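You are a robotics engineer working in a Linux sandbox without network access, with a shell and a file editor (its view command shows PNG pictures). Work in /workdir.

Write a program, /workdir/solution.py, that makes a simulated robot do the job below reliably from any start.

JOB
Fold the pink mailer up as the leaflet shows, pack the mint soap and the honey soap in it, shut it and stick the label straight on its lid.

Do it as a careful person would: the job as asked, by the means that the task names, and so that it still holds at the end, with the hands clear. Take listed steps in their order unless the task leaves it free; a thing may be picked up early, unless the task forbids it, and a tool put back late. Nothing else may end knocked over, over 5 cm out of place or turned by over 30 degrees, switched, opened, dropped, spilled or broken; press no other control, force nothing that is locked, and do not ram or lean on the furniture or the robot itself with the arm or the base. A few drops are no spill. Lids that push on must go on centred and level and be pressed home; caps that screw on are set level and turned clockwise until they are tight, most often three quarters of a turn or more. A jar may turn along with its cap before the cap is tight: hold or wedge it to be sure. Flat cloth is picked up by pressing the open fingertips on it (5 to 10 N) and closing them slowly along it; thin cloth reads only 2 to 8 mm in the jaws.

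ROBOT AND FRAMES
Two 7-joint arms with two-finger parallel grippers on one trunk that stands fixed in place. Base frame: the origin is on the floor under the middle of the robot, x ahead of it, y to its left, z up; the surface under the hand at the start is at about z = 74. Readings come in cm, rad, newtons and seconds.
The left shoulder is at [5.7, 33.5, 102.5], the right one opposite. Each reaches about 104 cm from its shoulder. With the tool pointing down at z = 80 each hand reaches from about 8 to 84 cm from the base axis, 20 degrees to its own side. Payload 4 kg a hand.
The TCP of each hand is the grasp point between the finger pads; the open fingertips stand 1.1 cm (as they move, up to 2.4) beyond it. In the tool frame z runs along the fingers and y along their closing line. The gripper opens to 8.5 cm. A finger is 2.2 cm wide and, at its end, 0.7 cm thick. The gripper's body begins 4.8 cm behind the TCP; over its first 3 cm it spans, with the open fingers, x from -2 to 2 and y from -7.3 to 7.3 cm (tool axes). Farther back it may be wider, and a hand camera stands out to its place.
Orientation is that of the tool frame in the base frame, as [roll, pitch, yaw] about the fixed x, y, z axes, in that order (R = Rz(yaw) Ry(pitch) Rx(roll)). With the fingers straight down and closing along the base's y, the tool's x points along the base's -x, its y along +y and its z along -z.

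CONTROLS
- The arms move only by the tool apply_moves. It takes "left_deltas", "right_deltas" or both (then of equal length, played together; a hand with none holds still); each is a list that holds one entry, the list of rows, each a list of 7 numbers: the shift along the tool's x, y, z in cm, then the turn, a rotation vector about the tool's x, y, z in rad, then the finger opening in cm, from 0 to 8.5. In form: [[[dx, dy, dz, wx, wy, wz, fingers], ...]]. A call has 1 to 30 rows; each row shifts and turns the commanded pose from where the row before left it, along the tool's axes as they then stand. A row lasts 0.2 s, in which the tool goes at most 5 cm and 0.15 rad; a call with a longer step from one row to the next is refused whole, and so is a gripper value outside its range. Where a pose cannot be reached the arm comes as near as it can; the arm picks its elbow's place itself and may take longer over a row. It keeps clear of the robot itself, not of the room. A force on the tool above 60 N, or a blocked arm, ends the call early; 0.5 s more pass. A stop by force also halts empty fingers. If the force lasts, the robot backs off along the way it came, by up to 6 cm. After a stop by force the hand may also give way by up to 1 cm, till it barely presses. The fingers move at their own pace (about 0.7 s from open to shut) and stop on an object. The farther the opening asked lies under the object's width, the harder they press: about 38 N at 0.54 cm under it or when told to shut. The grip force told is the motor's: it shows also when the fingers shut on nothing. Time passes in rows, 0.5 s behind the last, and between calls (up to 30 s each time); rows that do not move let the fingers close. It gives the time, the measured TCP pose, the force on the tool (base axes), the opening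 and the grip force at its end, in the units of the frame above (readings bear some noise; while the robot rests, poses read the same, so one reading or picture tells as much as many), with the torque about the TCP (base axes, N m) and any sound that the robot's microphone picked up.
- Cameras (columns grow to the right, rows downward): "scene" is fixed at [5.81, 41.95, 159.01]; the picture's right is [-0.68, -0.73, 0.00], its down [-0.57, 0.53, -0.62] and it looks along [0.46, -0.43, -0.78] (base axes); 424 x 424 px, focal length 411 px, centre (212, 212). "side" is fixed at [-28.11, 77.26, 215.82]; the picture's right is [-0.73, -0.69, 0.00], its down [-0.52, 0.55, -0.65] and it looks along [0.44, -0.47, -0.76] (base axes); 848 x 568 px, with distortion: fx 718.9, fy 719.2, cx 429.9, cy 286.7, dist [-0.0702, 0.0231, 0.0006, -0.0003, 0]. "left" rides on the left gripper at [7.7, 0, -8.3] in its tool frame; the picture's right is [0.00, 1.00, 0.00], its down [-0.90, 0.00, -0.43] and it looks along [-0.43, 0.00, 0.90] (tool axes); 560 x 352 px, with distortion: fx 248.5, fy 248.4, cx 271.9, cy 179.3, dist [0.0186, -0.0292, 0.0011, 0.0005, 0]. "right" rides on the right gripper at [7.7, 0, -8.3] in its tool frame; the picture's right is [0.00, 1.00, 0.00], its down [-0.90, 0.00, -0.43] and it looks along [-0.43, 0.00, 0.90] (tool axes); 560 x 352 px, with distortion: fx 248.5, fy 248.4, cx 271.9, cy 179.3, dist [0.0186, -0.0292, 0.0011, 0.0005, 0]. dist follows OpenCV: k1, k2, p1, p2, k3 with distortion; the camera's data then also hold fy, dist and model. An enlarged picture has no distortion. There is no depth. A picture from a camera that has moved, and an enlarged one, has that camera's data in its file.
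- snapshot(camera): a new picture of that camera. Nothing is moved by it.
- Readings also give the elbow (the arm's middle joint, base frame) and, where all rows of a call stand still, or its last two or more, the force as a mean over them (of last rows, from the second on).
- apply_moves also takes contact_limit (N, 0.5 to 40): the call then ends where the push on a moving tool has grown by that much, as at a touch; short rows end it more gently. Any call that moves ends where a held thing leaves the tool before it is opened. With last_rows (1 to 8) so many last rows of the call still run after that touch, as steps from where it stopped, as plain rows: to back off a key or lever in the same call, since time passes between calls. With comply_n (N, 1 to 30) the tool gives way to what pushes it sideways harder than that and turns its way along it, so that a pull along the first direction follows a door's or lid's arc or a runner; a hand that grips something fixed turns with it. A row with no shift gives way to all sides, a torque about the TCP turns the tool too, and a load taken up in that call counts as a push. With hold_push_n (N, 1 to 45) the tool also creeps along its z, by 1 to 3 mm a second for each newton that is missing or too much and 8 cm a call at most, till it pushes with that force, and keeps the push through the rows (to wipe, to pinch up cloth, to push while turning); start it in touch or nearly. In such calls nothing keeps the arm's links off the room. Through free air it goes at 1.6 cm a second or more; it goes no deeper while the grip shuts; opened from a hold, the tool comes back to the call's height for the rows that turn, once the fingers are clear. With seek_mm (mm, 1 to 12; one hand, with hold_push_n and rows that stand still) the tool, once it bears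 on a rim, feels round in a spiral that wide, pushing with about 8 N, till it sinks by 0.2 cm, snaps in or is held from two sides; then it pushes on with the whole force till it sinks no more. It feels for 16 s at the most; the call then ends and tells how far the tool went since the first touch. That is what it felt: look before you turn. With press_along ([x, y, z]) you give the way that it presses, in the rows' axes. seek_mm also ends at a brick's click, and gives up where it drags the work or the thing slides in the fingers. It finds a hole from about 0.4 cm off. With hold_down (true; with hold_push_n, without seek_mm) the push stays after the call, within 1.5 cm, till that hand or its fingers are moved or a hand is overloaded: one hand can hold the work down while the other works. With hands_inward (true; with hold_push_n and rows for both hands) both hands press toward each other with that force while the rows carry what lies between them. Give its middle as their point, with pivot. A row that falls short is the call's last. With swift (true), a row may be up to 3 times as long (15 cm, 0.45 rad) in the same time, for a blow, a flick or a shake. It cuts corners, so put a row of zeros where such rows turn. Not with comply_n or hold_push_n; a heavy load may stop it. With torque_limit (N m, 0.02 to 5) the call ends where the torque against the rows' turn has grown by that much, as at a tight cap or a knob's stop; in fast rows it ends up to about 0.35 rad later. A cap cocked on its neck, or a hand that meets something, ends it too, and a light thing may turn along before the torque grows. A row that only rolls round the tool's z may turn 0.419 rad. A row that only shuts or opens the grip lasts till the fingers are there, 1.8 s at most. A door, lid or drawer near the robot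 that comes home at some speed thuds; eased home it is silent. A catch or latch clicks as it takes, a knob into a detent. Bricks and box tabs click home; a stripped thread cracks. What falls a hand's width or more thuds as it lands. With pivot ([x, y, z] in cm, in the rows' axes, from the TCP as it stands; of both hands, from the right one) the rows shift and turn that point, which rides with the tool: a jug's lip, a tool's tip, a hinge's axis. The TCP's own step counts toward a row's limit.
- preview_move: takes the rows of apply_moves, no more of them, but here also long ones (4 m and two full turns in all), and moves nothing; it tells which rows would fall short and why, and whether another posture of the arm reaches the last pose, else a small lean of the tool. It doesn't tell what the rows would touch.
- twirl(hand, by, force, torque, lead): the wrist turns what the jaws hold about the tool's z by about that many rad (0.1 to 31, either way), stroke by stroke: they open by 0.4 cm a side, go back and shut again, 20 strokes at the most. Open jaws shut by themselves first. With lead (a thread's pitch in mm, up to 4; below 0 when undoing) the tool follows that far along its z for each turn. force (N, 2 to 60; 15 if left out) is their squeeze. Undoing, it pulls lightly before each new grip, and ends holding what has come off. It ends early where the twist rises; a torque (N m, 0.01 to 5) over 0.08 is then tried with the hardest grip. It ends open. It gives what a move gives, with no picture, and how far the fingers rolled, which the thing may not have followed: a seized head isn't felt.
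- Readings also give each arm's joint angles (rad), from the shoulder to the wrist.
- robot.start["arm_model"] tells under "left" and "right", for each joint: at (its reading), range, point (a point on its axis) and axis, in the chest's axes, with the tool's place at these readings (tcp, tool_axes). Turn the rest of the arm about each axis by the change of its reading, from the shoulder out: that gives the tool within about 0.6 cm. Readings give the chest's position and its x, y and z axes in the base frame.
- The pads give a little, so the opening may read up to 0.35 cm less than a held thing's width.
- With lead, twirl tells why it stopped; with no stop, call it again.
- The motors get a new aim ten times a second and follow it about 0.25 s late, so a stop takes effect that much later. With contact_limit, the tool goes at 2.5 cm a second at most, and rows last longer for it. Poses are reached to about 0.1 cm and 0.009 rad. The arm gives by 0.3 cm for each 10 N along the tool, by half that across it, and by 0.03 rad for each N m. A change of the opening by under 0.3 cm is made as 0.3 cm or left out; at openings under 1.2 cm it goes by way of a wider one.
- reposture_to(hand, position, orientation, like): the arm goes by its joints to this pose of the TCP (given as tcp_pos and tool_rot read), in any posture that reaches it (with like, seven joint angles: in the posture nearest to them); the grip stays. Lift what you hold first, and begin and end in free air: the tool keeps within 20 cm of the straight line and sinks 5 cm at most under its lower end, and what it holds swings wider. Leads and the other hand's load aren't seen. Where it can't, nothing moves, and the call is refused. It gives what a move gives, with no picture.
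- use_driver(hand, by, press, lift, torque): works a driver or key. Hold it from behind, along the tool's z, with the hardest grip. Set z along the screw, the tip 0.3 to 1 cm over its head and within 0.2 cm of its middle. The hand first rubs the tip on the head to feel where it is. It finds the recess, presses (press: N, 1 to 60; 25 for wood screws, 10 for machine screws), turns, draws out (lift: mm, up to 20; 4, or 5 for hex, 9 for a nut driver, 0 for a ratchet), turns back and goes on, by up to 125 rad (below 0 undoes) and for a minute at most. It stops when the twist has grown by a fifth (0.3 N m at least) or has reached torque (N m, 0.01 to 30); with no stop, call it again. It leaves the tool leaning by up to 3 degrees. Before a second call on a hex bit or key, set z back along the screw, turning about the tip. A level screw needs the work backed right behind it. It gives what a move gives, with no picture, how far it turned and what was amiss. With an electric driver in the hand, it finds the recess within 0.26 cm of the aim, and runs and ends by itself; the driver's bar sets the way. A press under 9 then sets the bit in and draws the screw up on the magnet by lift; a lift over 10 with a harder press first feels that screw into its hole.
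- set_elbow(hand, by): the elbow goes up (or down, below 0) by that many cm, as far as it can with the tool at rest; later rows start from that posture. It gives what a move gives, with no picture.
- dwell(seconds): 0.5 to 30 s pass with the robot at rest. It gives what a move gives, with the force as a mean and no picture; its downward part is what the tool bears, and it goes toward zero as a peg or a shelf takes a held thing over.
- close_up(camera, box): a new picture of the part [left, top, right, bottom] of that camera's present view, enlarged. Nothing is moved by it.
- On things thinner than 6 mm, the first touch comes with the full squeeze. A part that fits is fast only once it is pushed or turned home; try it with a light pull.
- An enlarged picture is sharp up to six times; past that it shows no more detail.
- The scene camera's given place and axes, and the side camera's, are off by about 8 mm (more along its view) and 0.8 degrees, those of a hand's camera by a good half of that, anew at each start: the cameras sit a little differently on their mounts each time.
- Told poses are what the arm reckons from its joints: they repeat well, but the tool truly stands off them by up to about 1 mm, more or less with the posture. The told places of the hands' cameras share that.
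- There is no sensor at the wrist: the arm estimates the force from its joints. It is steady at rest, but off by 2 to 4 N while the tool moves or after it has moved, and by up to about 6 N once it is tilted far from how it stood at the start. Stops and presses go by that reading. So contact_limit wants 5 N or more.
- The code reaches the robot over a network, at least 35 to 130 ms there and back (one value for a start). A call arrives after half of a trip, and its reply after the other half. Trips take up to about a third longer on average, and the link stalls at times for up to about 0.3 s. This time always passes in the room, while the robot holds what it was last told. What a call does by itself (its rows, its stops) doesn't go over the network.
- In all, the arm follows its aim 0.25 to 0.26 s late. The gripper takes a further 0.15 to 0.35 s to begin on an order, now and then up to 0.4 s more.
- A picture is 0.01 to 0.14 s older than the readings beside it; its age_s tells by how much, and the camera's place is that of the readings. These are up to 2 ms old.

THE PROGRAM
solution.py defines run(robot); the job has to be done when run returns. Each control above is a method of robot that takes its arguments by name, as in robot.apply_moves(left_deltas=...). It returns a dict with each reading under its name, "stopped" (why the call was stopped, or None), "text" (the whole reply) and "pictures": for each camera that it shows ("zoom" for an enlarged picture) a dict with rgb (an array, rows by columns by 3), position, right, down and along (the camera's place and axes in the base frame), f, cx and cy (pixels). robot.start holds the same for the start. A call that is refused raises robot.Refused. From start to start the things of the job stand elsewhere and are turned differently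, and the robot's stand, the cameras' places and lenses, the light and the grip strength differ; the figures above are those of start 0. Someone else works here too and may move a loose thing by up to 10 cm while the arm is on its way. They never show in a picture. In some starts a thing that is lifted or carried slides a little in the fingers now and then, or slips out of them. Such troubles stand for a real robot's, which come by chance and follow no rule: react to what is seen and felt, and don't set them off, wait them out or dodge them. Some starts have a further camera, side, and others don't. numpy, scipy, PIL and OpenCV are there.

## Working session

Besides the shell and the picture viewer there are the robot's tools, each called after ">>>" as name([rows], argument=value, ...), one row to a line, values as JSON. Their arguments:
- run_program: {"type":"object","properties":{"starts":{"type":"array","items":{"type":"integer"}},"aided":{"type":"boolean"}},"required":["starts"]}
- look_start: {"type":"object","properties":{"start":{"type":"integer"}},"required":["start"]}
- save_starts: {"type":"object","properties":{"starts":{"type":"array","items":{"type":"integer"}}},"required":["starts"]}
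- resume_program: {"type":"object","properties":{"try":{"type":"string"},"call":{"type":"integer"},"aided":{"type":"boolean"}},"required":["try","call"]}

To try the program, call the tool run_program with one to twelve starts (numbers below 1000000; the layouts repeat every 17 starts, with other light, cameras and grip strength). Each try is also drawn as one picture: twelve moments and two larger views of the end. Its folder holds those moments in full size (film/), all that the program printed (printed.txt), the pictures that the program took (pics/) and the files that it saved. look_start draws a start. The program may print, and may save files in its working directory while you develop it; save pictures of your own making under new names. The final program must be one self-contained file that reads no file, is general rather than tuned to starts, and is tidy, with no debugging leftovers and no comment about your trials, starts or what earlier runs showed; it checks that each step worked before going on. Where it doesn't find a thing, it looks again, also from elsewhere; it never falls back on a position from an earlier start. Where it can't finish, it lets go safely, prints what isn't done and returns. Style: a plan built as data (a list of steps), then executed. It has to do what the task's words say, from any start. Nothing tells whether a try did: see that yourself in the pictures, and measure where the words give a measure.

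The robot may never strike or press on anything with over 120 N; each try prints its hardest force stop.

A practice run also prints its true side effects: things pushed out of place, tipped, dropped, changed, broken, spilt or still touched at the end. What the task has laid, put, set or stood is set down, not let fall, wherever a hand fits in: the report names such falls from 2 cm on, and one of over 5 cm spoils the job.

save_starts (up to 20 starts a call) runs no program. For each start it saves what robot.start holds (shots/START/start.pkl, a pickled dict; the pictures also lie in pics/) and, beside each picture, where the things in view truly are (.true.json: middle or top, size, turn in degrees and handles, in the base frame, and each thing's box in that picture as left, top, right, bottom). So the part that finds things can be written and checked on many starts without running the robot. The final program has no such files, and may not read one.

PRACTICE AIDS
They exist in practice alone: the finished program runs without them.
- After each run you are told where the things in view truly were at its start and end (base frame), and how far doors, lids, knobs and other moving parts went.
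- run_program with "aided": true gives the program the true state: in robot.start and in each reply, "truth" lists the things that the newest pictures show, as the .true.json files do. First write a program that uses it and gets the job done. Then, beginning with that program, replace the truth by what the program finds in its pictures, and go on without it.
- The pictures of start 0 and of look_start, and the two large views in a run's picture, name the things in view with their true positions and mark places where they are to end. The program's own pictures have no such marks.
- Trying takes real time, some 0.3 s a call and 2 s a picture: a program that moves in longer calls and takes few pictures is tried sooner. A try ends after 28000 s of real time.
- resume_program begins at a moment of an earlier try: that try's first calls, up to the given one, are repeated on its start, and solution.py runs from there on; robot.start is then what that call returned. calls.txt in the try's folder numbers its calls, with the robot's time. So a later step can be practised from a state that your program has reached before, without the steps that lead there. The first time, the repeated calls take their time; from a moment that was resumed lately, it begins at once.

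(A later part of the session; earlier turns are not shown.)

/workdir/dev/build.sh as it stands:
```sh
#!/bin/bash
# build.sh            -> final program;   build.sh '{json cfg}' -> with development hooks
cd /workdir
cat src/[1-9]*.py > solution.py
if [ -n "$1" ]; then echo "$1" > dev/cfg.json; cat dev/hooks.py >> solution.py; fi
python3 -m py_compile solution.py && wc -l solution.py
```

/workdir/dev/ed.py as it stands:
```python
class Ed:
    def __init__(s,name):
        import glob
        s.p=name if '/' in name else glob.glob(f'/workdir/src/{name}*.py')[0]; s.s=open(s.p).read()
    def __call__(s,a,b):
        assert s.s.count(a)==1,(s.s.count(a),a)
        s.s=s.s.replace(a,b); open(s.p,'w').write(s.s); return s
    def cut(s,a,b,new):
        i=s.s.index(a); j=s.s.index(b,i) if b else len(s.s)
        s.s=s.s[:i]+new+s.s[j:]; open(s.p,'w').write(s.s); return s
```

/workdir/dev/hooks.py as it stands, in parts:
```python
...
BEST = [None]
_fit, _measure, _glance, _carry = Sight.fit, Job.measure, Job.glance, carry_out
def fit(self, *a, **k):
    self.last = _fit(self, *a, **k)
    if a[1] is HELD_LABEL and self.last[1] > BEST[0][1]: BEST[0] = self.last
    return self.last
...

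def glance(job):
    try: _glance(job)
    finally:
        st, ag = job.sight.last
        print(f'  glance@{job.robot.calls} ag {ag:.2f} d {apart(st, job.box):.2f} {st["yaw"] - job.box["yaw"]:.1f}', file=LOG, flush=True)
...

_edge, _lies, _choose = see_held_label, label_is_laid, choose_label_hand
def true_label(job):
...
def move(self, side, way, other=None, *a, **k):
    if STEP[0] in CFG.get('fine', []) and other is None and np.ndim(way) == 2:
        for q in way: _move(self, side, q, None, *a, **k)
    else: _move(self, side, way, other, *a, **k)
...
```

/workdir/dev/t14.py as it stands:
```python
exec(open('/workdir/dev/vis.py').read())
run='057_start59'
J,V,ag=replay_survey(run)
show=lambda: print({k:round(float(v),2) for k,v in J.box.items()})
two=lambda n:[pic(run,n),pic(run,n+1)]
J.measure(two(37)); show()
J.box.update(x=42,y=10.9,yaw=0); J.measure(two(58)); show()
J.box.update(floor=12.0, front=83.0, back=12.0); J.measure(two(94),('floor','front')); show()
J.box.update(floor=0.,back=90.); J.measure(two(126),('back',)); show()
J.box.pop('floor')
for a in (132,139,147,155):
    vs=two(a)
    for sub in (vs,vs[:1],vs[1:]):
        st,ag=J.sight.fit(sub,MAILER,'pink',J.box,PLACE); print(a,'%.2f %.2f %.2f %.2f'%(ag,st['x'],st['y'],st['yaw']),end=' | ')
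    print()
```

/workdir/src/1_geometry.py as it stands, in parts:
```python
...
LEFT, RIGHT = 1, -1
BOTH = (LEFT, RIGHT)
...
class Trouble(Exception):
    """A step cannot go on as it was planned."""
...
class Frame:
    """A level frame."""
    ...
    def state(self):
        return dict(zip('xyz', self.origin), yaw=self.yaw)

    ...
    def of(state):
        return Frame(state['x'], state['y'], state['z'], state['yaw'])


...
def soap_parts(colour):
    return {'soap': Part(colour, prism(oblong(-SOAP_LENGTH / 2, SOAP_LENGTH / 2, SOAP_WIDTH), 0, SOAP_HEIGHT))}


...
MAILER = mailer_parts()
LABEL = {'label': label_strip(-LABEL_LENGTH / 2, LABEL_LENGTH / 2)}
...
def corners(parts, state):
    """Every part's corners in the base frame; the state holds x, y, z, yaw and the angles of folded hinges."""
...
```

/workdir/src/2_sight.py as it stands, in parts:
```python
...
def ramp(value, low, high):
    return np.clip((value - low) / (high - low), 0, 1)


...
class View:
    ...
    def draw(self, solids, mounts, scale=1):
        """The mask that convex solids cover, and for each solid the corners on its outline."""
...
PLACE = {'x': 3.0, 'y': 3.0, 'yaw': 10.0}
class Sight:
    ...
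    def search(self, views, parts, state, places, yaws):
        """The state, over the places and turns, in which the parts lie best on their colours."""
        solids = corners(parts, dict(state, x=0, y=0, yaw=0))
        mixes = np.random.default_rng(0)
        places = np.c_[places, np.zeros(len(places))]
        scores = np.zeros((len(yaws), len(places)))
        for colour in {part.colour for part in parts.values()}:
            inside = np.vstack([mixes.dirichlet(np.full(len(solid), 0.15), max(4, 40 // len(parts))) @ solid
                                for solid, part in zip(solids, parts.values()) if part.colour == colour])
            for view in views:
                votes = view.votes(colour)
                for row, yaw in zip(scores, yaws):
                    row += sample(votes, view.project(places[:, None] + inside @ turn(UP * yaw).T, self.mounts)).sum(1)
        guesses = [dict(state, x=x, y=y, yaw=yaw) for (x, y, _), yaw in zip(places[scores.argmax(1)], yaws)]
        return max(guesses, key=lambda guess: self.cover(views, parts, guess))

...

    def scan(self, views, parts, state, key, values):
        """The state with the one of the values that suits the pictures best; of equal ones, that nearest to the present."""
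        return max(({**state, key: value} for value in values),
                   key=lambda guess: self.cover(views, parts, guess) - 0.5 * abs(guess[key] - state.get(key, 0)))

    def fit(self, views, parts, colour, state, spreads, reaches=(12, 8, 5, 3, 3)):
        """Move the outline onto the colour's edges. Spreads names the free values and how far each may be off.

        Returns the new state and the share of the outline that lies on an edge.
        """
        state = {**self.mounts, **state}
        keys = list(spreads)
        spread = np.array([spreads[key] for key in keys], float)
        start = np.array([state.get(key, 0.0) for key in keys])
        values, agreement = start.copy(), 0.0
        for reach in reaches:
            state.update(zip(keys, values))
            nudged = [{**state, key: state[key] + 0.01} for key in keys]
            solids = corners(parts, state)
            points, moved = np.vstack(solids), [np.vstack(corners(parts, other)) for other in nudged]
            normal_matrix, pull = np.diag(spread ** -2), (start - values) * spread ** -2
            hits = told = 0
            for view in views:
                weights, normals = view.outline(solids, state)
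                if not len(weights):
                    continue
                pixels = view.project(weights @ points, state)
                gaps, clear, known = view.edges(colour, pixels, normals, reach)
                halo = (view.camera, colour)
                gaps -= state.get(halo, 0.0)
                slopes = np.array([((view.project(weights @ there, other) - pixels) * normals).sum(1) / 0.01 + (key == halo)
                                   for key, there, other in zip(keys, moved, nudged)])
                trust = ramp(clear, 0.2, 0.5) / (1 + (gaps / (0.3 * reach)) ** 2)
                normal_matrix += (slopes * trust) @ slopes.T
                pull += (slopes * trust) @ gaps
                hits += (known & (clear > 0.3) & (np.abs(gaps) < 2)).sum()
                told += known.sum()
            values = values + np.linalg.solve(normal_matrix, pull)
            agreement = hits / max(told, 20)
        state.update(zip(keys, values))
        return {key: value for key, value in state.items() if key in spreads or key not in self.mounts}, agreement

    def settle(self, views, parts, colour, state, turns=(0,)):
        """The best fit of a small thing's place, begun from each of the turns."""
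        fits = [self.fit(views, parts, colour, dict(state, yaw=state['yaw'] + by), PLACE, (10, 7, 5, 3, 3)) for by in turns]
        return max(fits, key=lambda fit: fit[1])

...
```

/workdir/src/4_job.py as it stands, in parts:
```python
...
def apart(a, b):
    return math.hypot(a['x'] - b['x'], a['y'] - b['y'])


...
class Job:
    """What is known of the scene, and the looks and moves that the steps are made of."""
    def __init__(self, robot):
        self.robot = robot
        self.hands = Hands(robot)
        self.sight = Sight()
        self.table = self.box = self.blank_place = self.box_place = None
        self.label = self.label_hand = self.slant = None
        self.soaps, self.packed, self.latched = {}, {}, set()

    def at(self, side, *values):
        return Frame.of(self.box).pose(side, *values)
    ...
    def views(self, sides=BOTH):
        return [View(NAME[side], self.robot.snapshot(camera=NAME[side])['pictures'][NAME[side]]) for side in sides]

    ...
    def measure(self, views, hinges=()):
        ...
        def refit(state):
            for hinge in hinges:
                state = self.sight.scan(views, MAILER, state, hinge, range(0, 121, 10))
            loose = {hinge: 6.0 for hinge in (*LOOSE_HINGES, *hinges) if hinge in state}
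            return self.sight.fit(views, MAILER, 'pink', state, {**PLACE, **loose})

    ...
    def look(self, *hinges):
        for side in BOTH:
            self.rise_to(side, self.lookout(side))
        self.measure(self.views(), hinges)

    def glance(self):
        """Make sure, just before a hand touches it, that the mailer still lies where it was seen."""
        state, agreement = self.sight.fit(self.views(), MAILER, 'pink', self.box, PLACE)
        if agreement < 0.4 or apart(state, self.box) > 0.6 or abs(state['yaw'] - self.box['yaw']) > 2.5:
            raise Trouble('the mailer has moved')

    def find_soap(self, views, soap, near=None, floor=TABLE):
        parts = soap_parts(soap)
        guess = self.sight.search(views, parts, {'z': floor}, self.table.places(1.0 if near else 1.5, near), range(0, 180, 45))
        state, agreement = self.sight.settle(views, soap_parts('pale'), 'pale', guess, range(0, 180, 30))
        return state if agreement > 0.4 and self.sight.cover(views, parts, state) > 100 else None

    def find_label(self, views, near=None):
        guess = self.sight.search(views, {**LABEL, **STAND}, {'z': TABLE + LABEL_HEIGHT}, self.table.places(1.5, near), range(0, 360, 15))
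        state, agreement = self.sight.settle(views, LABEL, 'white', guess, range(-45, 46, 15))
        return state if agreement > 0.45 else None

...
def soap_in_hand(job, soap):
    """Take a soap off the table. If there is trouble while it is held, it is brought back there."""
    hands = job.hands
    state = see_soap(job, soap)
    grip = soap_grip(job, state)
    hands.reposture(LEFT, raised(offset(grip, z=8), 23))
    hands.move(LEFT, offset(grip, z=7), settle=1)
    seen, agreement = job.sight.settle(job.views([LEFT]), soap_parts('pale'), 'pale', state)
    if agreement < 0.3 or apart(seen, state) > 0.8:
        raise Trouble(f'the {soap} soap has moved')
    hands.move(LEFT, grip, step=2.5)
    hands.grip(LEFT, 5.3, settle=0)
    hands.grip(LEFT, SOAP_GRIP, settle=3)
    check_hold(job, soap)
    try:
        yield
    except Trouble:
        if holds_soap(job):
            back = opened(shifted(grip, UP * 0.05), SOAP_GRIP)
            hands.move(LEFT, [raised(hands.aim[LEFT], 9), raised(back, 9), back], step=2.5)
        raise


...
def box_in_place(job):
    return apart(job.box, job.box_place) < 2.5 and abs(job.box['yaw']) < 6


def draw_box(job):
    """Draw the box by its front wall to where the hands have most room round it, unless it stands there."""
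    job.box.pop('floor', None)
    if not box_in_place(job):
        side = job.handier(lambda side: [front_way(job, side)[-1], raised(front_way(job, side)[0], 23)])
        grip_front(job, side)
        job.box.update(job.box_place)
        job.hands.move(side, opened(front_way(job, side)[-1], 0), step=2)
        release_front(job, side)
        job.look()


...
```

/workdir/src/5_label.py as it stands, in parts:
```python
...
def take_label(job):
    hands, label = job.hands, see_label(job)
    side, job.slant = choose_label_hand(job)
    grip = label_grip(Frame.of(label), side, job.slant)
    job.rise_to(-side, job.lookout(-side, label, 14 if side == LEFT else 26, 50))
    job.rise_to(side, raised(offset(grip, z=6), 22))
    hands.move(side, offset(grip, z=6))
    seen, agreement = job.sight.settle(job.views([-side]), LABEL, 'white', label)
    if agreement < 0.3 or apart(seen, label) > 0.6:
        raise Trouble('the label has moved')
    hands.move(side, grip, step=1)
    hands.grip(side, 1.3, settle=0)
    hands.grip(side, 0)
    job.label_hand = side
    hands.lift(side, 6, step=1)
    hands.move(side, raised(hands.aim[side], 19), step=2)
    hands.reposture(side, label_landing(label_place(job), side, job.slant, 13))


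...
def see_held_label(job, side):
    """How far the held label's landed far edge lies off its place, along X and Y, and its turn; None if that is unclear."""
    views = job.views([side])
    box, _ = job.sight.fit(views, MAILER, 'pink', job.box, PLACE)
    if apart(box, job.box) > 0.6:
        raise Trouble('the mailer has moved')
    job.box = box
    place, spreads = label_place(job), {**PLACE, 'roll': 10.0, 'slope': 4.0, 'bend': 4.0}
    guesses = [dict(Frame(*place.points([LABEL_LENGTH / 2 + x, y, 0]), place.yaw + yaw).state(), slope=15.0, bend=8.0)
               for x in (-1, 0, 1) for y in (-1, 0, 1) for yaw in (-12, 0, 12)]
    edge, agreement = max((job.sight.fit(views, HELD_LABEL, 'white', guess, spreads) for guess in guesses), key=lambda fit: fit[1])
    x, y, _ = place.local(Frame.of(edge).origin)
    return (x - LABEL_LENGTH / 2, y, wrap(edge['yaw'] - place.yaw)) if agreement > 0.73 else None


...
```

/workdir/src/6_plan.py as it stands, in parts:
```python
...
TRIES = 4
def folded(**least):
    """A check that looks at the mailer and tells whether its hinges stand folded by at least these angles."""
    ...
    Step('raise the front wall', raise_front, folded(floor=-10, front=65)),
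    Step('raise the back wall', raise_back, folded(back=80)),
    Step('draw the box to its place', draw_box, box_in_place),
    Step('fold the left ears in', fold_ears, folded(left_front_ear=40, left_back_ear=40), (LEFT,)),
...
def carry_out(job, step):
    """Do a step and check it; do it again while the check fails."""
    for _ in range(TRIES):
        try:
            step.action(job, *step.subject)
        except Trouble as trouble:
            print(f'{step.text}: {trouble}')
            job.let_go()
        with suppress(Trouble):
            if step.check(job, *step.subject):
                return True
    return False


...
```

```bash
cd /workdir; python3 - <<'E'
import sys; sys.path.insert(0,'dev')
from ed import Ed
s=Ed('2')
s("for colour in {part.colour for part in parts.values()}:\n            inside","for colour in sorted({part.colour for part in parts.values()}):\n            inside")
s('''    def scan(self''','''    def fills(self, views, parts, colour, state):
        """Whether, in some view, most of what the parts cover has their colour."""
        votes = [view.votes(colour)[view.draw(corners(parts, state), self.mounts)[0] > 0] for view in views]
        return any(len(inside) > 100 and inside.mean() > 0.4 for inside in votes)

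    def scan(self''')
s('''        Returns the new state and the share of the outline that lies on an edge.
''','''        Near views count less, as they magnify the shapes' own errors.
        Returns the new state and the share of the outline that lies on an edge.
''')
s('''        values, agreement = start.copy(), 0.0
''','''        values, agreement = start.copy(), 0.0
        distances = np.array([np.linalg.norm(view.origin - Frame.of(state).origin) for view in views])
        worths = np.minimum(distances / min(distances.max(), 30), 1) ** 2
''')
s("            for view in views:\n                weights, normals = view.outline","            for view, worth in zip(views, worths):\n                weights, normals = view.outline")
s("trust = ramp(clear","trust = worth * ramp(clear")
s("hits += (known","hits += worth * (known")
s("told += known.sum()","told += worth * known.sum()")
j=Ed('4')
j("range(0, 121, 10)","range(0, 101, 5)")
j.cut("    def glance(self)","    def find_soap",'''    def confirm(self, views, name, parts, colour, state):
        """Make sure that a thing still lies where it was seen; after each alarm a little more is let pass."""
        seen, agreement = self.sight.fit(views, parts, colour, state, PLACE)
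        off = max(0.4 / max(agreement, 0.01), apart(seen, state) / 0.6, abs(seen['yaw'] - state['yaw']) / (2.5 if parts is MAILER else 8))
        if off > 1 + self.alarms / 3:
            self.alarms += 1
            raise Trouble(f'the {name} has moved')
        return seen

    def glance(self, sides=BOTH):
        """A last look at the mailer just before a hand touches it."""
        self.confirm(self.views(sides), 'mailer', MAILER, 'pink', self.box)

''')
j("        self.soaps, self.packed, self.latched = {}, {}, set()\n","        self.soaps, self.packed, self.latched = {}, {}, set()\n        self.alarms = 0\n")
j("return state if agreement > 0.45 else None","return state if agreement > 0.45 and self.sight.fills(views, LABEL, 'white', state) else None")
j.cut("    seen, agreement = job.sight.settle(job.views([LEFT]), soap_parts('pale')","    hands.move(LEFT, grip, step=2.5)","    job.confirm(job.views([LEFT]), f'{soap} soap', soap_parts('pale'), 'pale', state)\n")
j('''def draw_box(job):''','''def box_is_drawn(job):
    job.look('front', 'back')
    return box_in_place(job)


def draw_box(job):''')
j("def glance(self, sides=BOTH)","def glance(self)")
j("self.confirm(self.views(sides),","self.confirm(self.views(),")
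l=Ed('5')
l.cut("    seen, agreement = job.sight.settle(job.views([-side]), LABEL","    hands.move(side, grip, step=1)","    job.confirm(job.views([-side]), 'label', LABEL, 'white', label)\n")
l.cut("    box, _ = job.sight.fit(views, MAILER","    place, spreads =","    job.box = job.confirm(views, 'mailer', MAILER, 'pink', job.box)\n")
p=Ed('6')
p("folded(back=80)","folded(back=80, front=55)")
p("draw_box, box_in_place)","draw_box, box_is_drawn)")
p("    for _ in range(TRIES):\n        try:","    job.alarms = 0\n    for _ in range(TRIES):\n        try:")
h=Ed('/workdir/dev/hooks.py')
h.cut("def glance(job):","_edge, _lies",'''def confirm(job, views, name, parts, colour, state):
    try: return _glance(job, views, name, parts, colour, state)
    finally:
        st, ag = job.sight.last
        print(f'  glance@{job.robot.calls} ag {ag:.2f} d {apart(st, state):.2f} {st["yaw"] - state["yaw"]:.1f} {name}', file=LOG, flush=True)
Job.confirm = confirm


''')
h("Job.measure, Job.glance,","Job.measure, Job.confirm,")
E
python3 dev/t14.py; sed -n '/^def raise_front/,/job.ready(LEFT, on_back)/p' src/4_job.py
```

```text
{'z': 74.0, 'x': 40.27, 'y': 3.16, 'yaw': -1.68}
{'z': 74.0, 'x': 42.49, 'y': 10.66, 'yaw': -0.87}
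{'z': 74.0, 'x': 42.49, 'y': 10.57, 'yaw': -0.92, 'floor': 13.32, 'front': 84.23, 'back': 13.31}
{'z': 74.0, 'x': 42.35, 'y': 10.68, 'yaw': -0.96, 'floor': -0.05, 'front': 82.51, 'back': 90.77}
132 0.82 42.37 10.80 -0.89 | 132 0.89 42.36 10.65 -0.86 | 132 0.81 42.41 11.11 -1.19 | 
139 0.83 42.38 10.77 -0.89 | 139 0.89 42.36 10.66 -0.87 | 139 0.82 42.43 11.11 -1.20 | 
147 0.83 42.37 10.76 -0.89 | 147 0.89 42.36 10.65 -0.85 | 147 0.83 42.41 11.15 -1.21 | 
155 0.83 42.37 10.74 -0.86 | 155 0.89 42.34 10.66 -0.87 | 155 0.81 42.42 11.17 -1.20 | 
def raise_front(job):
    """Tip the blank up about the held back wall, get a finger under the front wall and press the floor down again."""
    hands = job.hands

    def lead(hinge, radius, angle, lean=0):
        return offset(job.at(RIGHT, hinge - radius * cos(angle), 2.4, radius * sin(angle), -180, -lean, 0), x=-1.1)

    on_back, on_floor = presser(job, LEFT, 8.2, -1.5, -120, 15, 26), presser(job, LEFT, 2.5, -1, -120, 15, 26)
    start, edge = lead(-11, 0, 0), BACK - FRONT_EDGE - 0.55
    job.ready(LEFT, on_back)
```

```bash
cd /workdir; dev/build.sh '{}'
```

```text
1654 solution.py
```

>>> run_program(starts=[59,64,65,66,67,54], aided=true)

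```text
start 59: the program ran to its end; ended at 812 s after 440 calls; force stops 0; side effects: none; picture: runs/058_start59/film.png
truly, at the start (base frame, cm): pink mailer middle [40.3, 3.2, 74.1], turned -92.0 degrees; mint soap middle [58.3, 30.7, 75.0], turned -158.0 degrees; pink mailer inside top [40.7, 3.2, 74.2], turned -92.0 degrees; honey soap middle [47.1, 41.4, 75.0], turned -120.0 degrees; label middle [51.1, -24.6, 81.5], turned -98.0 degrees; label stand middle [54.6, -25.1, 77.7], turned -98.0 degrees; pink mailer right lid wing middle [55.4, -7.6, 74.1], turned to 0.0 degrees (shut 90.0, open 0.0); pink mailer right back ear middle [47.5, -8.0, 74.1], turned to 0.0 degrees (shut 90.0, open 0.0); pink mailer right inner wall middle [39.8, -14.7, 74.1], turned to -0.0 degrees (shut 90.0, open 0.0); pink mailer right wall top middle [39.8, -11.7, 74.1], turned to -0.0 degrees (shut 90.0, open 0.0); pink mailer right outer wall middle [39.9, -8.7, 74.1], turned to -0.0 degrees (shut 90.0, open 0.0); pink mailer left inner wall middle [40.8, 21.1, 74.1], turned to -0.0 degrees (shut 90.0, open 0.0); pink mailer left wall top middle [40.8, 18.1, 74.1], turned to -0.0 degrees (shut 90.0, open 0.0); pink mailer lid middle [55.6, 2.7, 74.1], turned to -0.0 degrees (shut 90.0, open 0.0); pink mailer back wall middle [48.0, 3.0, 74.1], turned to -0.0 degrees (shut 90.0, open 0.0); pink mailer left back ear middle [48.2, 13.9, 74.1], turned to 0.0 degrees (shut 90.0, open 0.0)
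truly, at the end (base frame, cm): pink mailer middle [48.6, 11.1, 74.1], turned -90.0 degrees; mint soap middle [48.9, 15.6, 75.2], turned 178.0 degrees; pink mailer inside top [49.0, 11.1, 74.2], turned -90.0 degrees; honey soap middle [48.8, 9.0, 75.2], turned 180.0 degrees; label middle [48.5, 8.9, 79.6], turned -90.0 degrees; pink mailer left wall top middle [48.7, 19.9, 79.7], turned to 87.8 degrees (shut 90.0, open 0.0); pink mailer right wall top middle [48.6, 2.2, 79.7], turned to 89.1 degrees (shut 90.0, open 0.0); label stand middle [54.6, -25.1, 77.7], turned -98.0 degrees; pink mailer left outer wall middle [48.7, 20.2, 76.9], turned to 89.5 degrees (shut 90.0, open 0.0); pink mailer left lid wing middle [48.7, 19.3, 77.4], turned to 89.0 degrees (shut 90.0, open 0.0); pink mailer right outer wall middle [48.6, 2.0, 76.9], turned to 89.5 degrees (shut 90.0, open 0.0); pink mailer right lid wing middle [48.6, 2.8, 77.4], turned to 88.9 degrees (shut 90.0, open 0.0); pink mailer left back ear middle [51.4, 19.9, 76.7], turned to 89.4 degrees (shut 90.0, open 0.0); pink mailer left inner wall middle [48.7, 19.6, 77.0], turned to 91.4 degrees (shut 90.0, open 0.0); pink mailer right back ear middle [51.4, 2.2, 76.7], turned to 89.4 degrees (shut 90.0, open 0.0); pink mailer right inner wall middle [48.6, 2.5, 77.0], turned to 90.2 degrees (shut 90.0, open 0.0)
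truly, parts that move: pink mailer right lid wing turns from 90 (shut) to 0 (open) degrees: 0 at the start, 0 to 164.6 on the way, 88.9 at the end; pink mailer right back ear turns from 90 (shut) to 0 (open) degrees: 0 at the start, -23.9 to 156.4 on the way, 89.4 at the end; pink mailer right inner wall turns from 90 (shut) to 0 (open) degrees: -0 at the start, -0 to 106.1 on the way, 90.2 at the end; pink mailer right wall top turns from 90 (shut) to 0 (open) degrees: -0 at the start, -0 to 103.2 on the way, 89.1 at the end; pink mailer right outer wall turns from 90 (shut) to 0 (open) degrees: -0 at the start, -0 to 90.4 on the way, 89.5 at the end; pink mailer left inner wall turns from 90 (shut) to 0 (open) degrees: -0 at the start, -0 to 108.1 on the way, 91.4 at the end; pink mailer left wall top turns from 90 (shut) to 0 (open) degrees: -0 at the start, -0 to 101.4 on the way, 87.8 at the end; pink mailer lid turns from 90 (shut) to 0 (open) degrees: -0 at the start, -2.4 to 91.5 on the way, 91.5 at the end
    292 t553 reposture:547 l[ 0 -1 -2]g8.53 r[-1  2  0]g8.48 ['left hand out of reach, approached as far as the arm can: row 5 (row 5: joint 6 at its end (1 is at the shoulder); short by 2.3 cm and 0.087 rad)']
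pack the honey soap: a pose is out of reach
DONE call 440 t812

start 64: the program ran to its end; ended at 877 s after 450 calls; force stops 0; side effects: none; picture: runs/058_start64/film.png
truly, at the start (base frame, cm): pink mailer middle [45.2, 0.6, 74.1], turned -23.0 degrees; mint soap middle [37.2, 32.9, 75.0], turned -110.0 degrees; pink mailer inside top [45.4, 1.0, 74.2], turned -23.0 degrees; honey soap middle [59.7, 40.5, 75.0], turned 107.0 degrees; label middle [41.8, -31.9, 81.5], turned -79.0 degrees; pink mailer right front ear middle [52.3, -10.6, 74.1], turned to -0.0 degrees (shut 90.0, open 0.0); label stand middle [45.2, -31.2, 77.7], turned -79.0 degrees; pink mailer front wall middle [42.2, -6.4, 74.1], turned to 0.0 degrees (shut 90.0, open 0.0); pink mailer right outer wall middle [56.2, -4.0, 74.1], turned to -0.0 degrees (shut 90.0, open 0.0); pink mailer right wall top middle [58.9, -5.2, 74.1], turned to -0.0 degrees (shut 90.0, open 0.0); pink mailer right inner wall middle [61.7, -6.4, 74.1], turned to -0.0 degrees (shut 90.0, open 0.0); pink mailer right back ear middle [58.2, 3.3, 74.1], turned to 0.0 degrees (shut 90.0, open 0.0); pink mailer tuck flap middle [54.0, 21.4, 74.1], turned to -0.0 degrees (shut 90.0, open 0.0); pink mailer left front ear middle [32.2, -2.0, 74.1], turned to -0.0 degrees (shut 90.0, open 0.0); pink mailer back wall middle [48.2, 7.7, 74.1], turned to -0.0 degrees (shut 90.0, open 0.0); pink mailer left lid wing middle [41.7, 18.8, 74.1], turned to 0.0 degrees (shut 90.0, open 0.0)
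truly, at the end (base frame, cm): pink mailer middle [48.7, 4.5, 74.1], turned -91.0 degrees; mint soap middle [49.1, 8.9, 75.2], turned -3.0 degrees; honey soap middle [48.7, 2.4, 75.2], turned 179.0 degrees; label middle [48.4, 2.3, 79.6], turned -93.0 degrees; pink mailer left wall top middle [48.9, 13.4, 79.7], turned to 88.4 degrees (shut 90.0, open 0.0); pink mailer right wall top middle [48.5, -4.4, 79.7], turned to 88.5 degrees (shut 90.0, open 0.0); label stand middle [45.2, -31.2, 77.7], turned -79.0 degrees; pink mailer left outer wall middle [48.9, 13.6, 76.9], turned to 89.5 degrees (shut 90.0, open 0.0); pink mailer left lid wing middle [48.9, 12.8, 77.4], turned to 89.0 degrees (shut 90.0, open 0.0); pink mailer right outer wall middle [48.5, -4.6, 76.9], turned to 89.5 degrees (shut 90.0, open 0.0); pink mailer right lid wing middle [48.6, -3.8, 77.4], turned to 89.0 degrees (shut 90.0, open 0.0); pink mailer left back ear middle [51.6, 13.3, 76.7], turned to 89.4 degrees (shut 90.0, open 0.0); pink mailer left inner wall middle [48.9, 13.1, 77.0], turned to 90.8 degrees (shut 90.0, open 0.0); pink mailer right inner wall middle [48.6, -4.1, 77.0], turned to 90.7 degrees (shut 90.0, open 0.0); pink mailer left front ear middle [46.1, 13.4, 76.7], turned to 89.4 degrees (shut 90.0, open 0.0); pink mailer right front ear middle [45.7, -4.3, 76.7], turned to 89.4 degrees (shut 90.0, open 0.0)
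truly, parts that move: pink mailer right front ear turns from 90 (shut) to 0 (open) degrees: -0 at the start, -4.4 to 158.5 on the way, 89.4 at the end; pink mailer front wall turns from 90 (shut) to 0 (open) degrees: 0 at the start, 0 to 139.8 on the way, 89.4 at the end; pink mailer right outer wall turns from 90 (shut) to 0 (open) degrees: -0 at the start, -0 to 90.4 on the way, 89.5 at the end; pink mailer right wall top turns from 90 (shut) to 0 (open) degrees: -0 at the start, -0 to 103 on the way, 88.5 at the end; pink mailer right inner wall turns from 90 (shut) to 0 (open) degrees: -0 at the start, -0 to 106.6 on the way, 90.7 at the end; pink mailer right back ear turns from 90 (shut) to 0 (open) degrees: 0 at the start, -22.4 to 156.1 on the way, 89.4 at the end; pink mailer tuck flap turns from 90 (shut) to 0 (open) degrees: -0 at the start, -0 to 111.3 on the way, 88 at the end; pink mailer left front ear turns from 90 (shut) to 0 (open) degrees: -0 at the start, -4.4 to 164.1 on the way, 89.4 at the end
DONE call 450 t877

start 65: the program ran to its end; ended at 898 s after 482 calls; force stops 0; side effects: none; picture: runs/058_start65/film.png
truly, at the start (base frame, cm): pink mailer middle [49.8, -8.3, 74.1], turned 76.0 degrees; mint soap middle [42.0, 32.8, 75.0], turned -119.0 degrees; pink mailer inside top [49.4, -8.2, 74.2], turned 76.0 degrees; honey soap middle [31.1, 14.2, 75.0], turned 26.0 degrees; label middle [39.2, -32.6, 81.5], turned -122.0 degrees; label stand middle [42.2, -34.5, 77.7], turned -122.0 degrees; pink mailer left inner wall middle [45.3, -25.7, 74.1], turned to -0.0 degrees (shut 90.0, open 0.0); pink mailer left wall top middle [46.1, -22.8, 74.1], turned to -0.0 degrees (shut 90.0, open 0.0); pink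 mailer left outer wall middle [46.8, -19.9, 74.1], turned to -0.0 degrees (shut 90.0, open 0.0); pink mailer left front ear middle [54.4, -20.8, 74.1], turned to -0.0 degrees (shut 90.0, open 0.0); pink mailer left back ear middle [39.8, -17.1, 74.1], turned to 0.0 degrees (shut 90.0, open 0.0); pink mailer front wall middle [57.2, -10.2, 74.1], turned to 0.0 degrees (shut 90.0, open 0.0); pink mailer left lid wing middle [32.3, -14.5, 74.1], turned to 0.0 degrees (shut 90.0, open 0.0); pink mailer back wall middle [42.3, -6.4, 74.1], turned to -0.0 degrees (shut 90.0, open 0.0); pink mailer right back ear middle [45.2, 4.1, 74.1], turned to 0.0 degrees (shut 90.0, open 0.0); pink mailer right lid wing middle [37.4, 5.5, 74.1], turned to 0.0 degrees (shut 90.0, open 0.0)
truly, at the end (base frame, cm): pink mailer middle [48.5, 1.5, 74.1], turned -92.0 degrees; mint soap middle [49.1, 6.2, 75.2], turned 175.0 degrees; pink mailer inside top [48.9, 1.5, 74.2], turned -92.0 degrees; honey soap middle [48.5, -0.4, 75.2], turned 177.0 degrees; label middle [48.3, -0.7, 79.6], turned -94.0 degrees; pink mailer left wall top middle [48.9, 10.4, 79.7], turned to 88.9 degrees (shut 90.0, open 0.0); pink mailer right wall top middle [48.1, -7.4, 79.7], turned to 88.5 degrees (shut 90.0, open 0.0); pink mailer left outer wall middle [48.9, 10.6, 76.9], turned to 89.5 degrees (shut 90.0, open 0.0); pink mailer left lid wing middle [48.9, 9.8, 77.4], turned to 89.0 degrees (shut 90.0, open 0.0); pink mailer right outer wall middle [48.1, -7.6, 76.9], turned to 89.5 degrees (shut 90.0, open 0.0); pink mailer right lid wing middle [48.1, -6.8, 77.4], turned to 89.0 degrees (shut 90.0, open 0.0); pink mailer left inner wall middle [48.9, 10.1, 77.0], turned to 90.3 degrees (shut 90.0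, open 0.0); pink mailer right back ear middle [50.8, -7.5, 76.7], turned to 89.4 degrees (shut 90.0, open 0.0); pink mailer left back ear middle [51.6, 10.2, 76.7], turned to 89.4 degrees (shut 90.0, open 0.0); label stand middle [42.2, -34.5, 77.7], turned -122.0 degrees; pink mailer right inner wall middle [48.1, -7.1, 77.0], turned to 90.7 degrees (shut 90.0, open 0.0)
truly, parts that move: pink mailer left inner wall turns from 90 (shut) to 0 (open) degrees: -0 at the start, -0 to 97.3 on the way, 90.3 at the end; pink mailer left wall top turns from 90 (shut) to 0 (open) degrees: -0 at the start, -0 to 101.4 on the way, 88.9 at the end; pink mailer left outer wall turns from 90 (shut) to 0 (open) degrees: -0 at the start, -0.1 to 89.8 on the way, 89.5 at the end; pink mailer left front ear turns from 90 (shut) to 0 (open) degrees: -0 at the start, -5.8 to 160.8 on the way, 89.4 at the end; pink mailer left back ear turns from 90 (shut) to 0 (open) degrees: 0 at the start, -23.3 to 155 on the way, 89.4 at the end; pink mailer front wall turns from 90 (shut) to 0 (open) degrees: 0 at the start, 0 to 140.5 on the way, 89.4 at the end; pink mailer left lid wing turns from 90 (shut) to 0 (open) degrees: 0 at the start, -0.4 to 164.6 on the way, 89 at the end; pink mailer back wall turns from 90 (shut) to 0 (open) degrees: -0 at the start, -0.1 to 150.3 on the way, 91 at the end
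    251 t502 latch_wall:1131 l[-1  0  1]g1.32 r[ 0  0 -1]g0. ['stopped in row 3 (left hand): the held thing left the tool; the commanded pose is now the measured one']
    252 t503 latch_wall:1131 l[-1  0  1]g1.32 r[ 0  0 -1]g0. ['stopped in row 1 (left hand): the held thing left the tool; the commanded pose is now the measured one']
DONE call 482 t898

start 66: the program ran to its end; ended at 964 s after 495 calls; force stops 0; side effects: none; picture: runs/058_start66/film.png
truly, at the start (base frame, cm): pink mailer middle [51.6, 0.8, 74.1], turned 80.0 degrees; mint soap middle [42.3, 26.6, 75.0], turned 62.0 degrees; pink mailer inside top [51.3, 0.9, 74.2], turned 80.0 degrees; honey soap middle [32.5, 27.8, 75.0], turned 88.0 degrees; label middle [36.2, -31.2, 81.5], turned -100.0 degrees; pink mailer right inner wall middle [54.8, 18.4, 74.1], turned to -0.0 degrees (shut 90.0, open 0.0); pink mailer right wall top middle [54.3, 15.5, 74.1], turned to -0.0 degrees (shut 90.0, open 0.0); pink mailer right back ear middle [46.2, 12.9, 74.1], turned to 0.0 degrees (shut 90.0, open 0.0); pink mailer right outer wall middle [53.7, 12.5, 74.1], turned to -0.0 degrees (shut 90.0, open 0.0); pink mailer left inner wall middle [48.5, -16.8, 74.1], turned to -0.0 degrees (shut 90.0, open 0.0); pink mailer right lid wing middle [38.3, 13.7, 74.1], turned to 0.0 degrees (shut 90.0, open 0.0); pink mailer left wall top middle [49.0, -13.9, 74.1], turned to -0.0 degrees (shut 90.0, open 0.0); pink mailer left back ear middle [42.3, -8.7, 74.1], turned to 0.0 degrees (shut 90.0, open 0.0); pink mailer left outer wall middle [49.5, -10.9, 74.1], turned to -0.0 degrees (shut 90.0, open 0.0); label stand middle [39.7, -31.8, 77.7], turned -100.0 degrees; pink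 mailer right front ear middle [61.0, 10.3, 74.1], turned to -0.0 degrees (shut 90.0, open 0.0)
truly, at the end (base frame, cm): pink mailer middle [48.5, 4.1, 74.1], turned -91.0 degrees; mint soap middle [48.7, 8.7, 75.2], turned -2.0 degrees; pink mailer inside top [48.9, 4.1, 74.2], turned -91.0 degrees; honey soap middle [48.7, 2.1, 75.2], turned -2.0 degrees; label middle [48.3, 1.9, 79.6], turned -92.0 degrees; pink mailer left wall top middle [48.7, 13.0, 79.7], turned to 88.4 degrees (shut 90.0, open 0.0); pink mailer right wall top middle [48.3, -4.8, 79.7], turned to 89.0 degrees (shut 90.0, open 0.0); pink mailer left outer wall middle [48.7, 13.2, 76.9], turned to 89.5 degrees (shut 90.0, open 0.0); pink mailer left lid wing middle [48.7, 12.4, 77.4], turned to 89.0 degrees (shut 90.0, open 0.0); pink mailer right outer wall middle [48.3, -5.0, 76.9], turned to 89.5 degrees (shut 90.0, open 0.0); pink mailer right lid wing middle [48.3, -4.2, 77.4], turned to 88.9 degrees (shut 90.0, open 0.0); pink mailer left back ear middle [51.5, 12.9, 76.7], turned to 89.4 degrees (shut 90.0, open 0.0); pink mailer left inner wall middle [48.7, 12.7, 77.0], turned to 90.8 degrees (shut 90.0, open 0.0); pink mailer right back ear middle [51.1, -4.8, 76.7], turned to 89.4 degrees (shut 90.0, open 0.0); pink mailer right inner wall middle [48.3, -4.5, 77.0], turned to 90.2 degrees (shut 90.0, open 0.0); pink mailer left front ear middle [45.9, 13.0, 76.7], turned to 89.4 degrees (shut 90.0, open 0.0)
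truly, parts that move: pink mailer right inner wall turns from 90 (shut) to 0 (open) degrees: -0 at the start, -0 to 105.8 on the way, 90.2 at the end; pink mailer right wall top turns from 90 (shut) to 0 (open) degrees: -0 at the start, -0 to 102.6 on the way, 89 at the end; pink mailer right back ear turns from 90 (shut) to 0 (open) degrees: 0 at the start, -21.5 to 155.7 on the way, 89.4 at the end; pink mailer right outer wall turns from 90 (shut) to 0 (open) degrees: -0 at the start, -0 to 90.2 on the way, 89.5 at the end; pink mailer left inner wall turns from 90 (shut) to 0 (open) degrees: -0 at the start, -0 to 106.6 on the way, 90.8 at the end; pink mailer right lid wing turns from 90 (shut) to 0 (open) degrees: 0 at the start, 0 to 163.9 on the way, 88.9 at the end; pink mailer left wall top turns from 90 (shut) to 0 (open) degrees: -0 at the start, -0 to 101.1 on the way, 88.4 at the end; pink mailer left back ear turns from 90 (shut) to 0 (open) degrees: 0 at the start, -21.5 to 156.2 on the way, 89.4 at the end
DONE call 495 t963

start 67: the program ran to its end; ended at 847 s after 453 calls; force stops 0; side effects: none; picture: runs/058_start67/film.png
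truly, at the start (base frame, cm): pink mailer middle [33.2, -3.3, 74.1], turned -92.0 degrees; mint soap middle [42.4, 30.4, 75.0], turned 71.0 degrees; pink mailer inside top [33.6, -3.3, 74.2], turned -92.0 degrees; honey soap middle [54.8, 16.3, 75.0], turned 30.0 degrees; label middle [43.1, -35.7, 81.5], turned -75.0 degrees; label stand middle [46.5, -34.8, 77.7], turned -75.0 degrees; pink mailer right lid wing middle [48.2, -14.2, 74.1], turned to 0.0 degrees (shut 90.0, open 0.0); pink mailer right back ear middle [40.3, -14.5, 74.1], turned to 0.0 degrees (shut 90.0, open 0.0); pink mailer tuck flap middle [55.8, -4.1, 74.1], turned to -0.0 degrees (shut 90.0, open 0.0); pink mailer left inner wall middle [33.9, 14.6, 74.1], turned to -0.0 degrees (shut 90.0, open 0.0); pink mailer left lid wing middle [49.0, 6.5, 74.1], turned to 0.0 degrees (shut 90.0, open 0.0); pink mailer right inner wall middle [32.6, -21.1, 74.1], turned to -0.0 degrees (shut 90.0, open 0.0); pink mailer left back ear middle [41.2, 7.4, 74.1], turned to 0.0 degrees (shut 90.0, open 0.0); pink mailer lid middle [48.5, -3.8, 74.1], turned to -0.0 degrees (shut 90.0, open 0.0); pink mailer right wall top middle [32.7, -18.2, 74.1], turned to -0.0 degrees (shut 90.0, open 0.0); pink mailer left wall top middle [33.8, 11.6, 74.1], turned to -0.0 degrees (shut 90.0, open 0.0)
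truly, at the end (base frame, cm): pink mailer middle [48.7, 1.2, 74.1], turned -91.0 degrees; mint soap middle [49.3, 5.8, 75.2], turned -4.0 degrees; pink mailer inside top [49.1, 1.2, 74.2], turned -91.0 degrees; honey soap middle [48.9, -0.8, 75.2], turned -1.0 degrees; label middle [48.4, -0.9, 79.6], turned -92.0 degrees; pink mailer left wall top middle [48.9, 10.1, 79.7], turned to 88.6 degrees (shut 90.0, open 0.0); pink mailer right wall top middle [48.5, -7.7, 79.7], turned to 88.5 degrees (shut 90.0, open 0.0); label stand middle [46.5, -34.8, 77.7], turned -75.0 degrees; pink mailer right outer wall middle [48.5, -7.9, 76.9], turned to 89.5 degrees (shut 90.0, open 0.0); pink mailer left outer wall middle [48.9, 10.3, 76.9], turned to 89.5 degrees (shut 90.0, open 0.0); pink mailer right lid wing middle [48.5, -7.1, 77.4], turned to 89.0 degrees (shut 90.0, open 0.0); pink mailer left lid wing middle [48.9, 9.5, 77.4], turned to 89.0 degrees (shut 90.0, open 0.0); pink mailer right back ear middle [51.2, -7.7, 76.7], turned to 89.4 degrees (shut 90.0, open 0.0); pink mailer left back ear middle [51.6, 10.0, 76.7], turned to 89.4 degrees (shut 90.0, open 0.0); pink mailer right inner wall middle [48.5, -7.4, 77.0], turned to 90.7 degrees (shut 90.0, open 0.0); pink mailer left inner wall middle [48.9, 9.8, 77.0], turned to 90.7 degrees (shut 90.0, open 0.0)
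truly, parts that move: pink mailer right lid wing turns from 90 (shut) to 0 (open) degrees: 0 at the start, 0 to 163.7 on the way, 89 at the end; pink mailer right back ear turns from 90 (shut) to 0 (open) degrees: 0 at the start, -22.9 to 155.8 on the way, 89.4 at the end; pink mailer tuck flap turns from 90 (shut) to 0 (open) degrees: -0 at the start, -0 to 112.3 on the way, 88 at the end; pink mailer left inner wall turns from 90 (shut) to 0 (open) degrees: -0 at the start, -0 to 101.6 on the way, 90.7 at the end; pink mailer left lid wing turns from 90 (shut) to 0 (open) degrees: 0 at the start, -0.5 to 172 on the way, 89 at the end; pink mailer right inner wall turns from 90 (shut) to 0 (open) degrees: -0 at the start, -0 to 106.3 on the way, 90.7 at the end; pink mailer left back ear turns from 90 (shut) to 0 (open) degrees: 0 at the start, -23 to 155.9 on the way, 89.4 at the end; pink mailer lid turns from 90 (shut) to 0 (open) degrees: -0 at the start, -2.8 to 91.5 on the way, 91.5 at the end
pack the honey soap: the honey soap has moved
DONE call 453 t847

start 54: the program ran to its end; ended at 867 s after 447 calls; force stops 0; side effects: none; picture: runs/058_start54/film.png
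truly, at the start (base frame, cm): pink mailer middle [35.6, 8.3, 74.1], turned -41.0 degrees; mint soap middle [30.8, 36.6, 75.0], turned 166.0 degrees; pink mailer inside top [35.8, 8.6, 74.2], turned -41.0 degrees; honey soap middle [41.8, 44.0, 75.0], turned -176.0 degrees; label middle [30.9, -18.1, 81.5], turned -124.0 degrees; pink mailer front wall middle [30.5, 2.5, 74.1], turned to 0.0 degrees (shut 90.0, open 0.0); pink mailer right outer wall middle [44.5, 0.5, 74.1], turned to -0.0 degrees (shut 90.0, open 0.0); pink mailer right front ear middle [38.9, -4.6, 74.1], turned to -0.0 degrees (shut 90.0, open 0.0); pink mailer right wall top middle [46.8, -1.5, 74.1], turned to -0.0 degrees (shut 90.0, open 0.0); pink mailer back wall middle [40.6, 14.1, 74.1], turned to -0.0 degrees (shut 90.0, open 0.0); pink mailer right back ear middle [48.8, 6.8, 74.1], turned to 0.0 degrees (shut 90.0, open 0.0); pink mailer right inner wall middle [49.0, -3.5, 74.1], turned to -0.0 degrees (shut 90.0, open 0.0); pink mailer left front ear middle [22.3, 9.8, 74.1], turned to -0.0 degrees (shut 90.0, open 0.0); pink mailer left outer wall middle [26.6, 16.1, 74.1], turned to -0.0 degrees (shut 90.0, open 0.0); pink mailer lid middle [45.6, 19.8, 74.1], turned to -0.0 degrees (shut 90.0, open 0.0); pink mailer right lid wing middle [53.4, 13.1, 74.1], turned to 0.0 degrees (shut 90.0, open 0.0)
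truly, at the end (base frame, cm): pink mailer middle [48.2, 16.0, 74.1], turned -88.0 degrees; mint soap middle [48.7, 20.5, 75.2], turned 0.0 degrees; pink mailer inside top [48.6, 16.0, 74.2], turned -88.0 degrees; honey soap middle [48.5, 13.8, 75.2], turned 2.0 degrees; label middle [48.0, 13.8, 79.6], turned -90.0 degrees; pink mailer left wall top middle [48.0, 24.9, 79.7], turned to 88.3 degrees (shut 90.0, open 0.0); pink mailer right wall top middle [48.4, 7.2, 79.7], turned to 88.4 degrees (shut 90.0, open 0.0); mailer leaflet middle [71.4, -4.7, 87.3], turned -100.0 degrees; pink mailer left outer wall middle [47.9, 25.1, 76.9], turned to 89.5 degrees (shut 90.0, open 0.0); pink mailer left lid wing middle [48.0, 24.3, 77.4], turned to 89.0 degrees (shut 90.0, open 0.0); pink mailer left back ear middle [50.7, 25.0, 76.7], turned to 89.4 degrees (shut 90.0, open 0.0); pink mailer right outer wall middle [48.5, 6.9, 76.9], turned to 89.5 degrees (shut 90.0, open 0.0); pink mailer right lid wing middle [48.4, 7.7, 77.4], turned to 89.0 degrees (shut 90.0, open 0.0); pink mailer left inner wall middle [48.0, 24.6, 77.0], turned to 91.0 degrees (shut 90.0, open 0.0); pink mailer right back ear middle [51.2, 7.2, 76.7], turned to 89.4 degrees (shut 90.0, open 0.0); pink mailer right inner wall middle [48.4, 7.4, 77.0], turned to 90.8 degrees (shut 90.0, open 0.0)
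truly, parts that move: pink mailer front wall turns from 90 (shut) to 0 (open) degrees: 0 at the start, 0 to 141.8 on the way, 89.4 at the end; pink mailer right outer wall turns from 90 (shut) to 0 (open) degrees: -0 at the start, -0 to 89.8 on the way, 89.5 at the end; pink mailer right front ear turns from 90 (shut) to 0 (open) degrees: -0 at the start, -8.3 to 159.6 on the way, 89.4 at the end; pink mailer right wall top turns from 90 (shut) to 0 (open) degrees: -0 at the start, -0 to 101.7 on the way, 88.4 at the end; pink mailer back wall turns from 90 (shut) to 0 (open) degrees: -0 at the start, -0 to 149.7 on the way, 91 at the end; pink mailer right back ear turns from 90 (shut) to 0 (open) degrees: 0 at the start, -21.4 to 153.4 on the way, 89.4 at the end; pink mailer right inner wall turns from 90 (shut) to 0 (open) degrees: -0 at the start, -0 to 105.6 on the way, 90.8 at the end; pink mailer left front ear turns from 90 (shut) to 0 (open) degrees: -0 at the start, -8.3 to 161.6 on the way, 89.4 at the end
DONE call 447 t867
```

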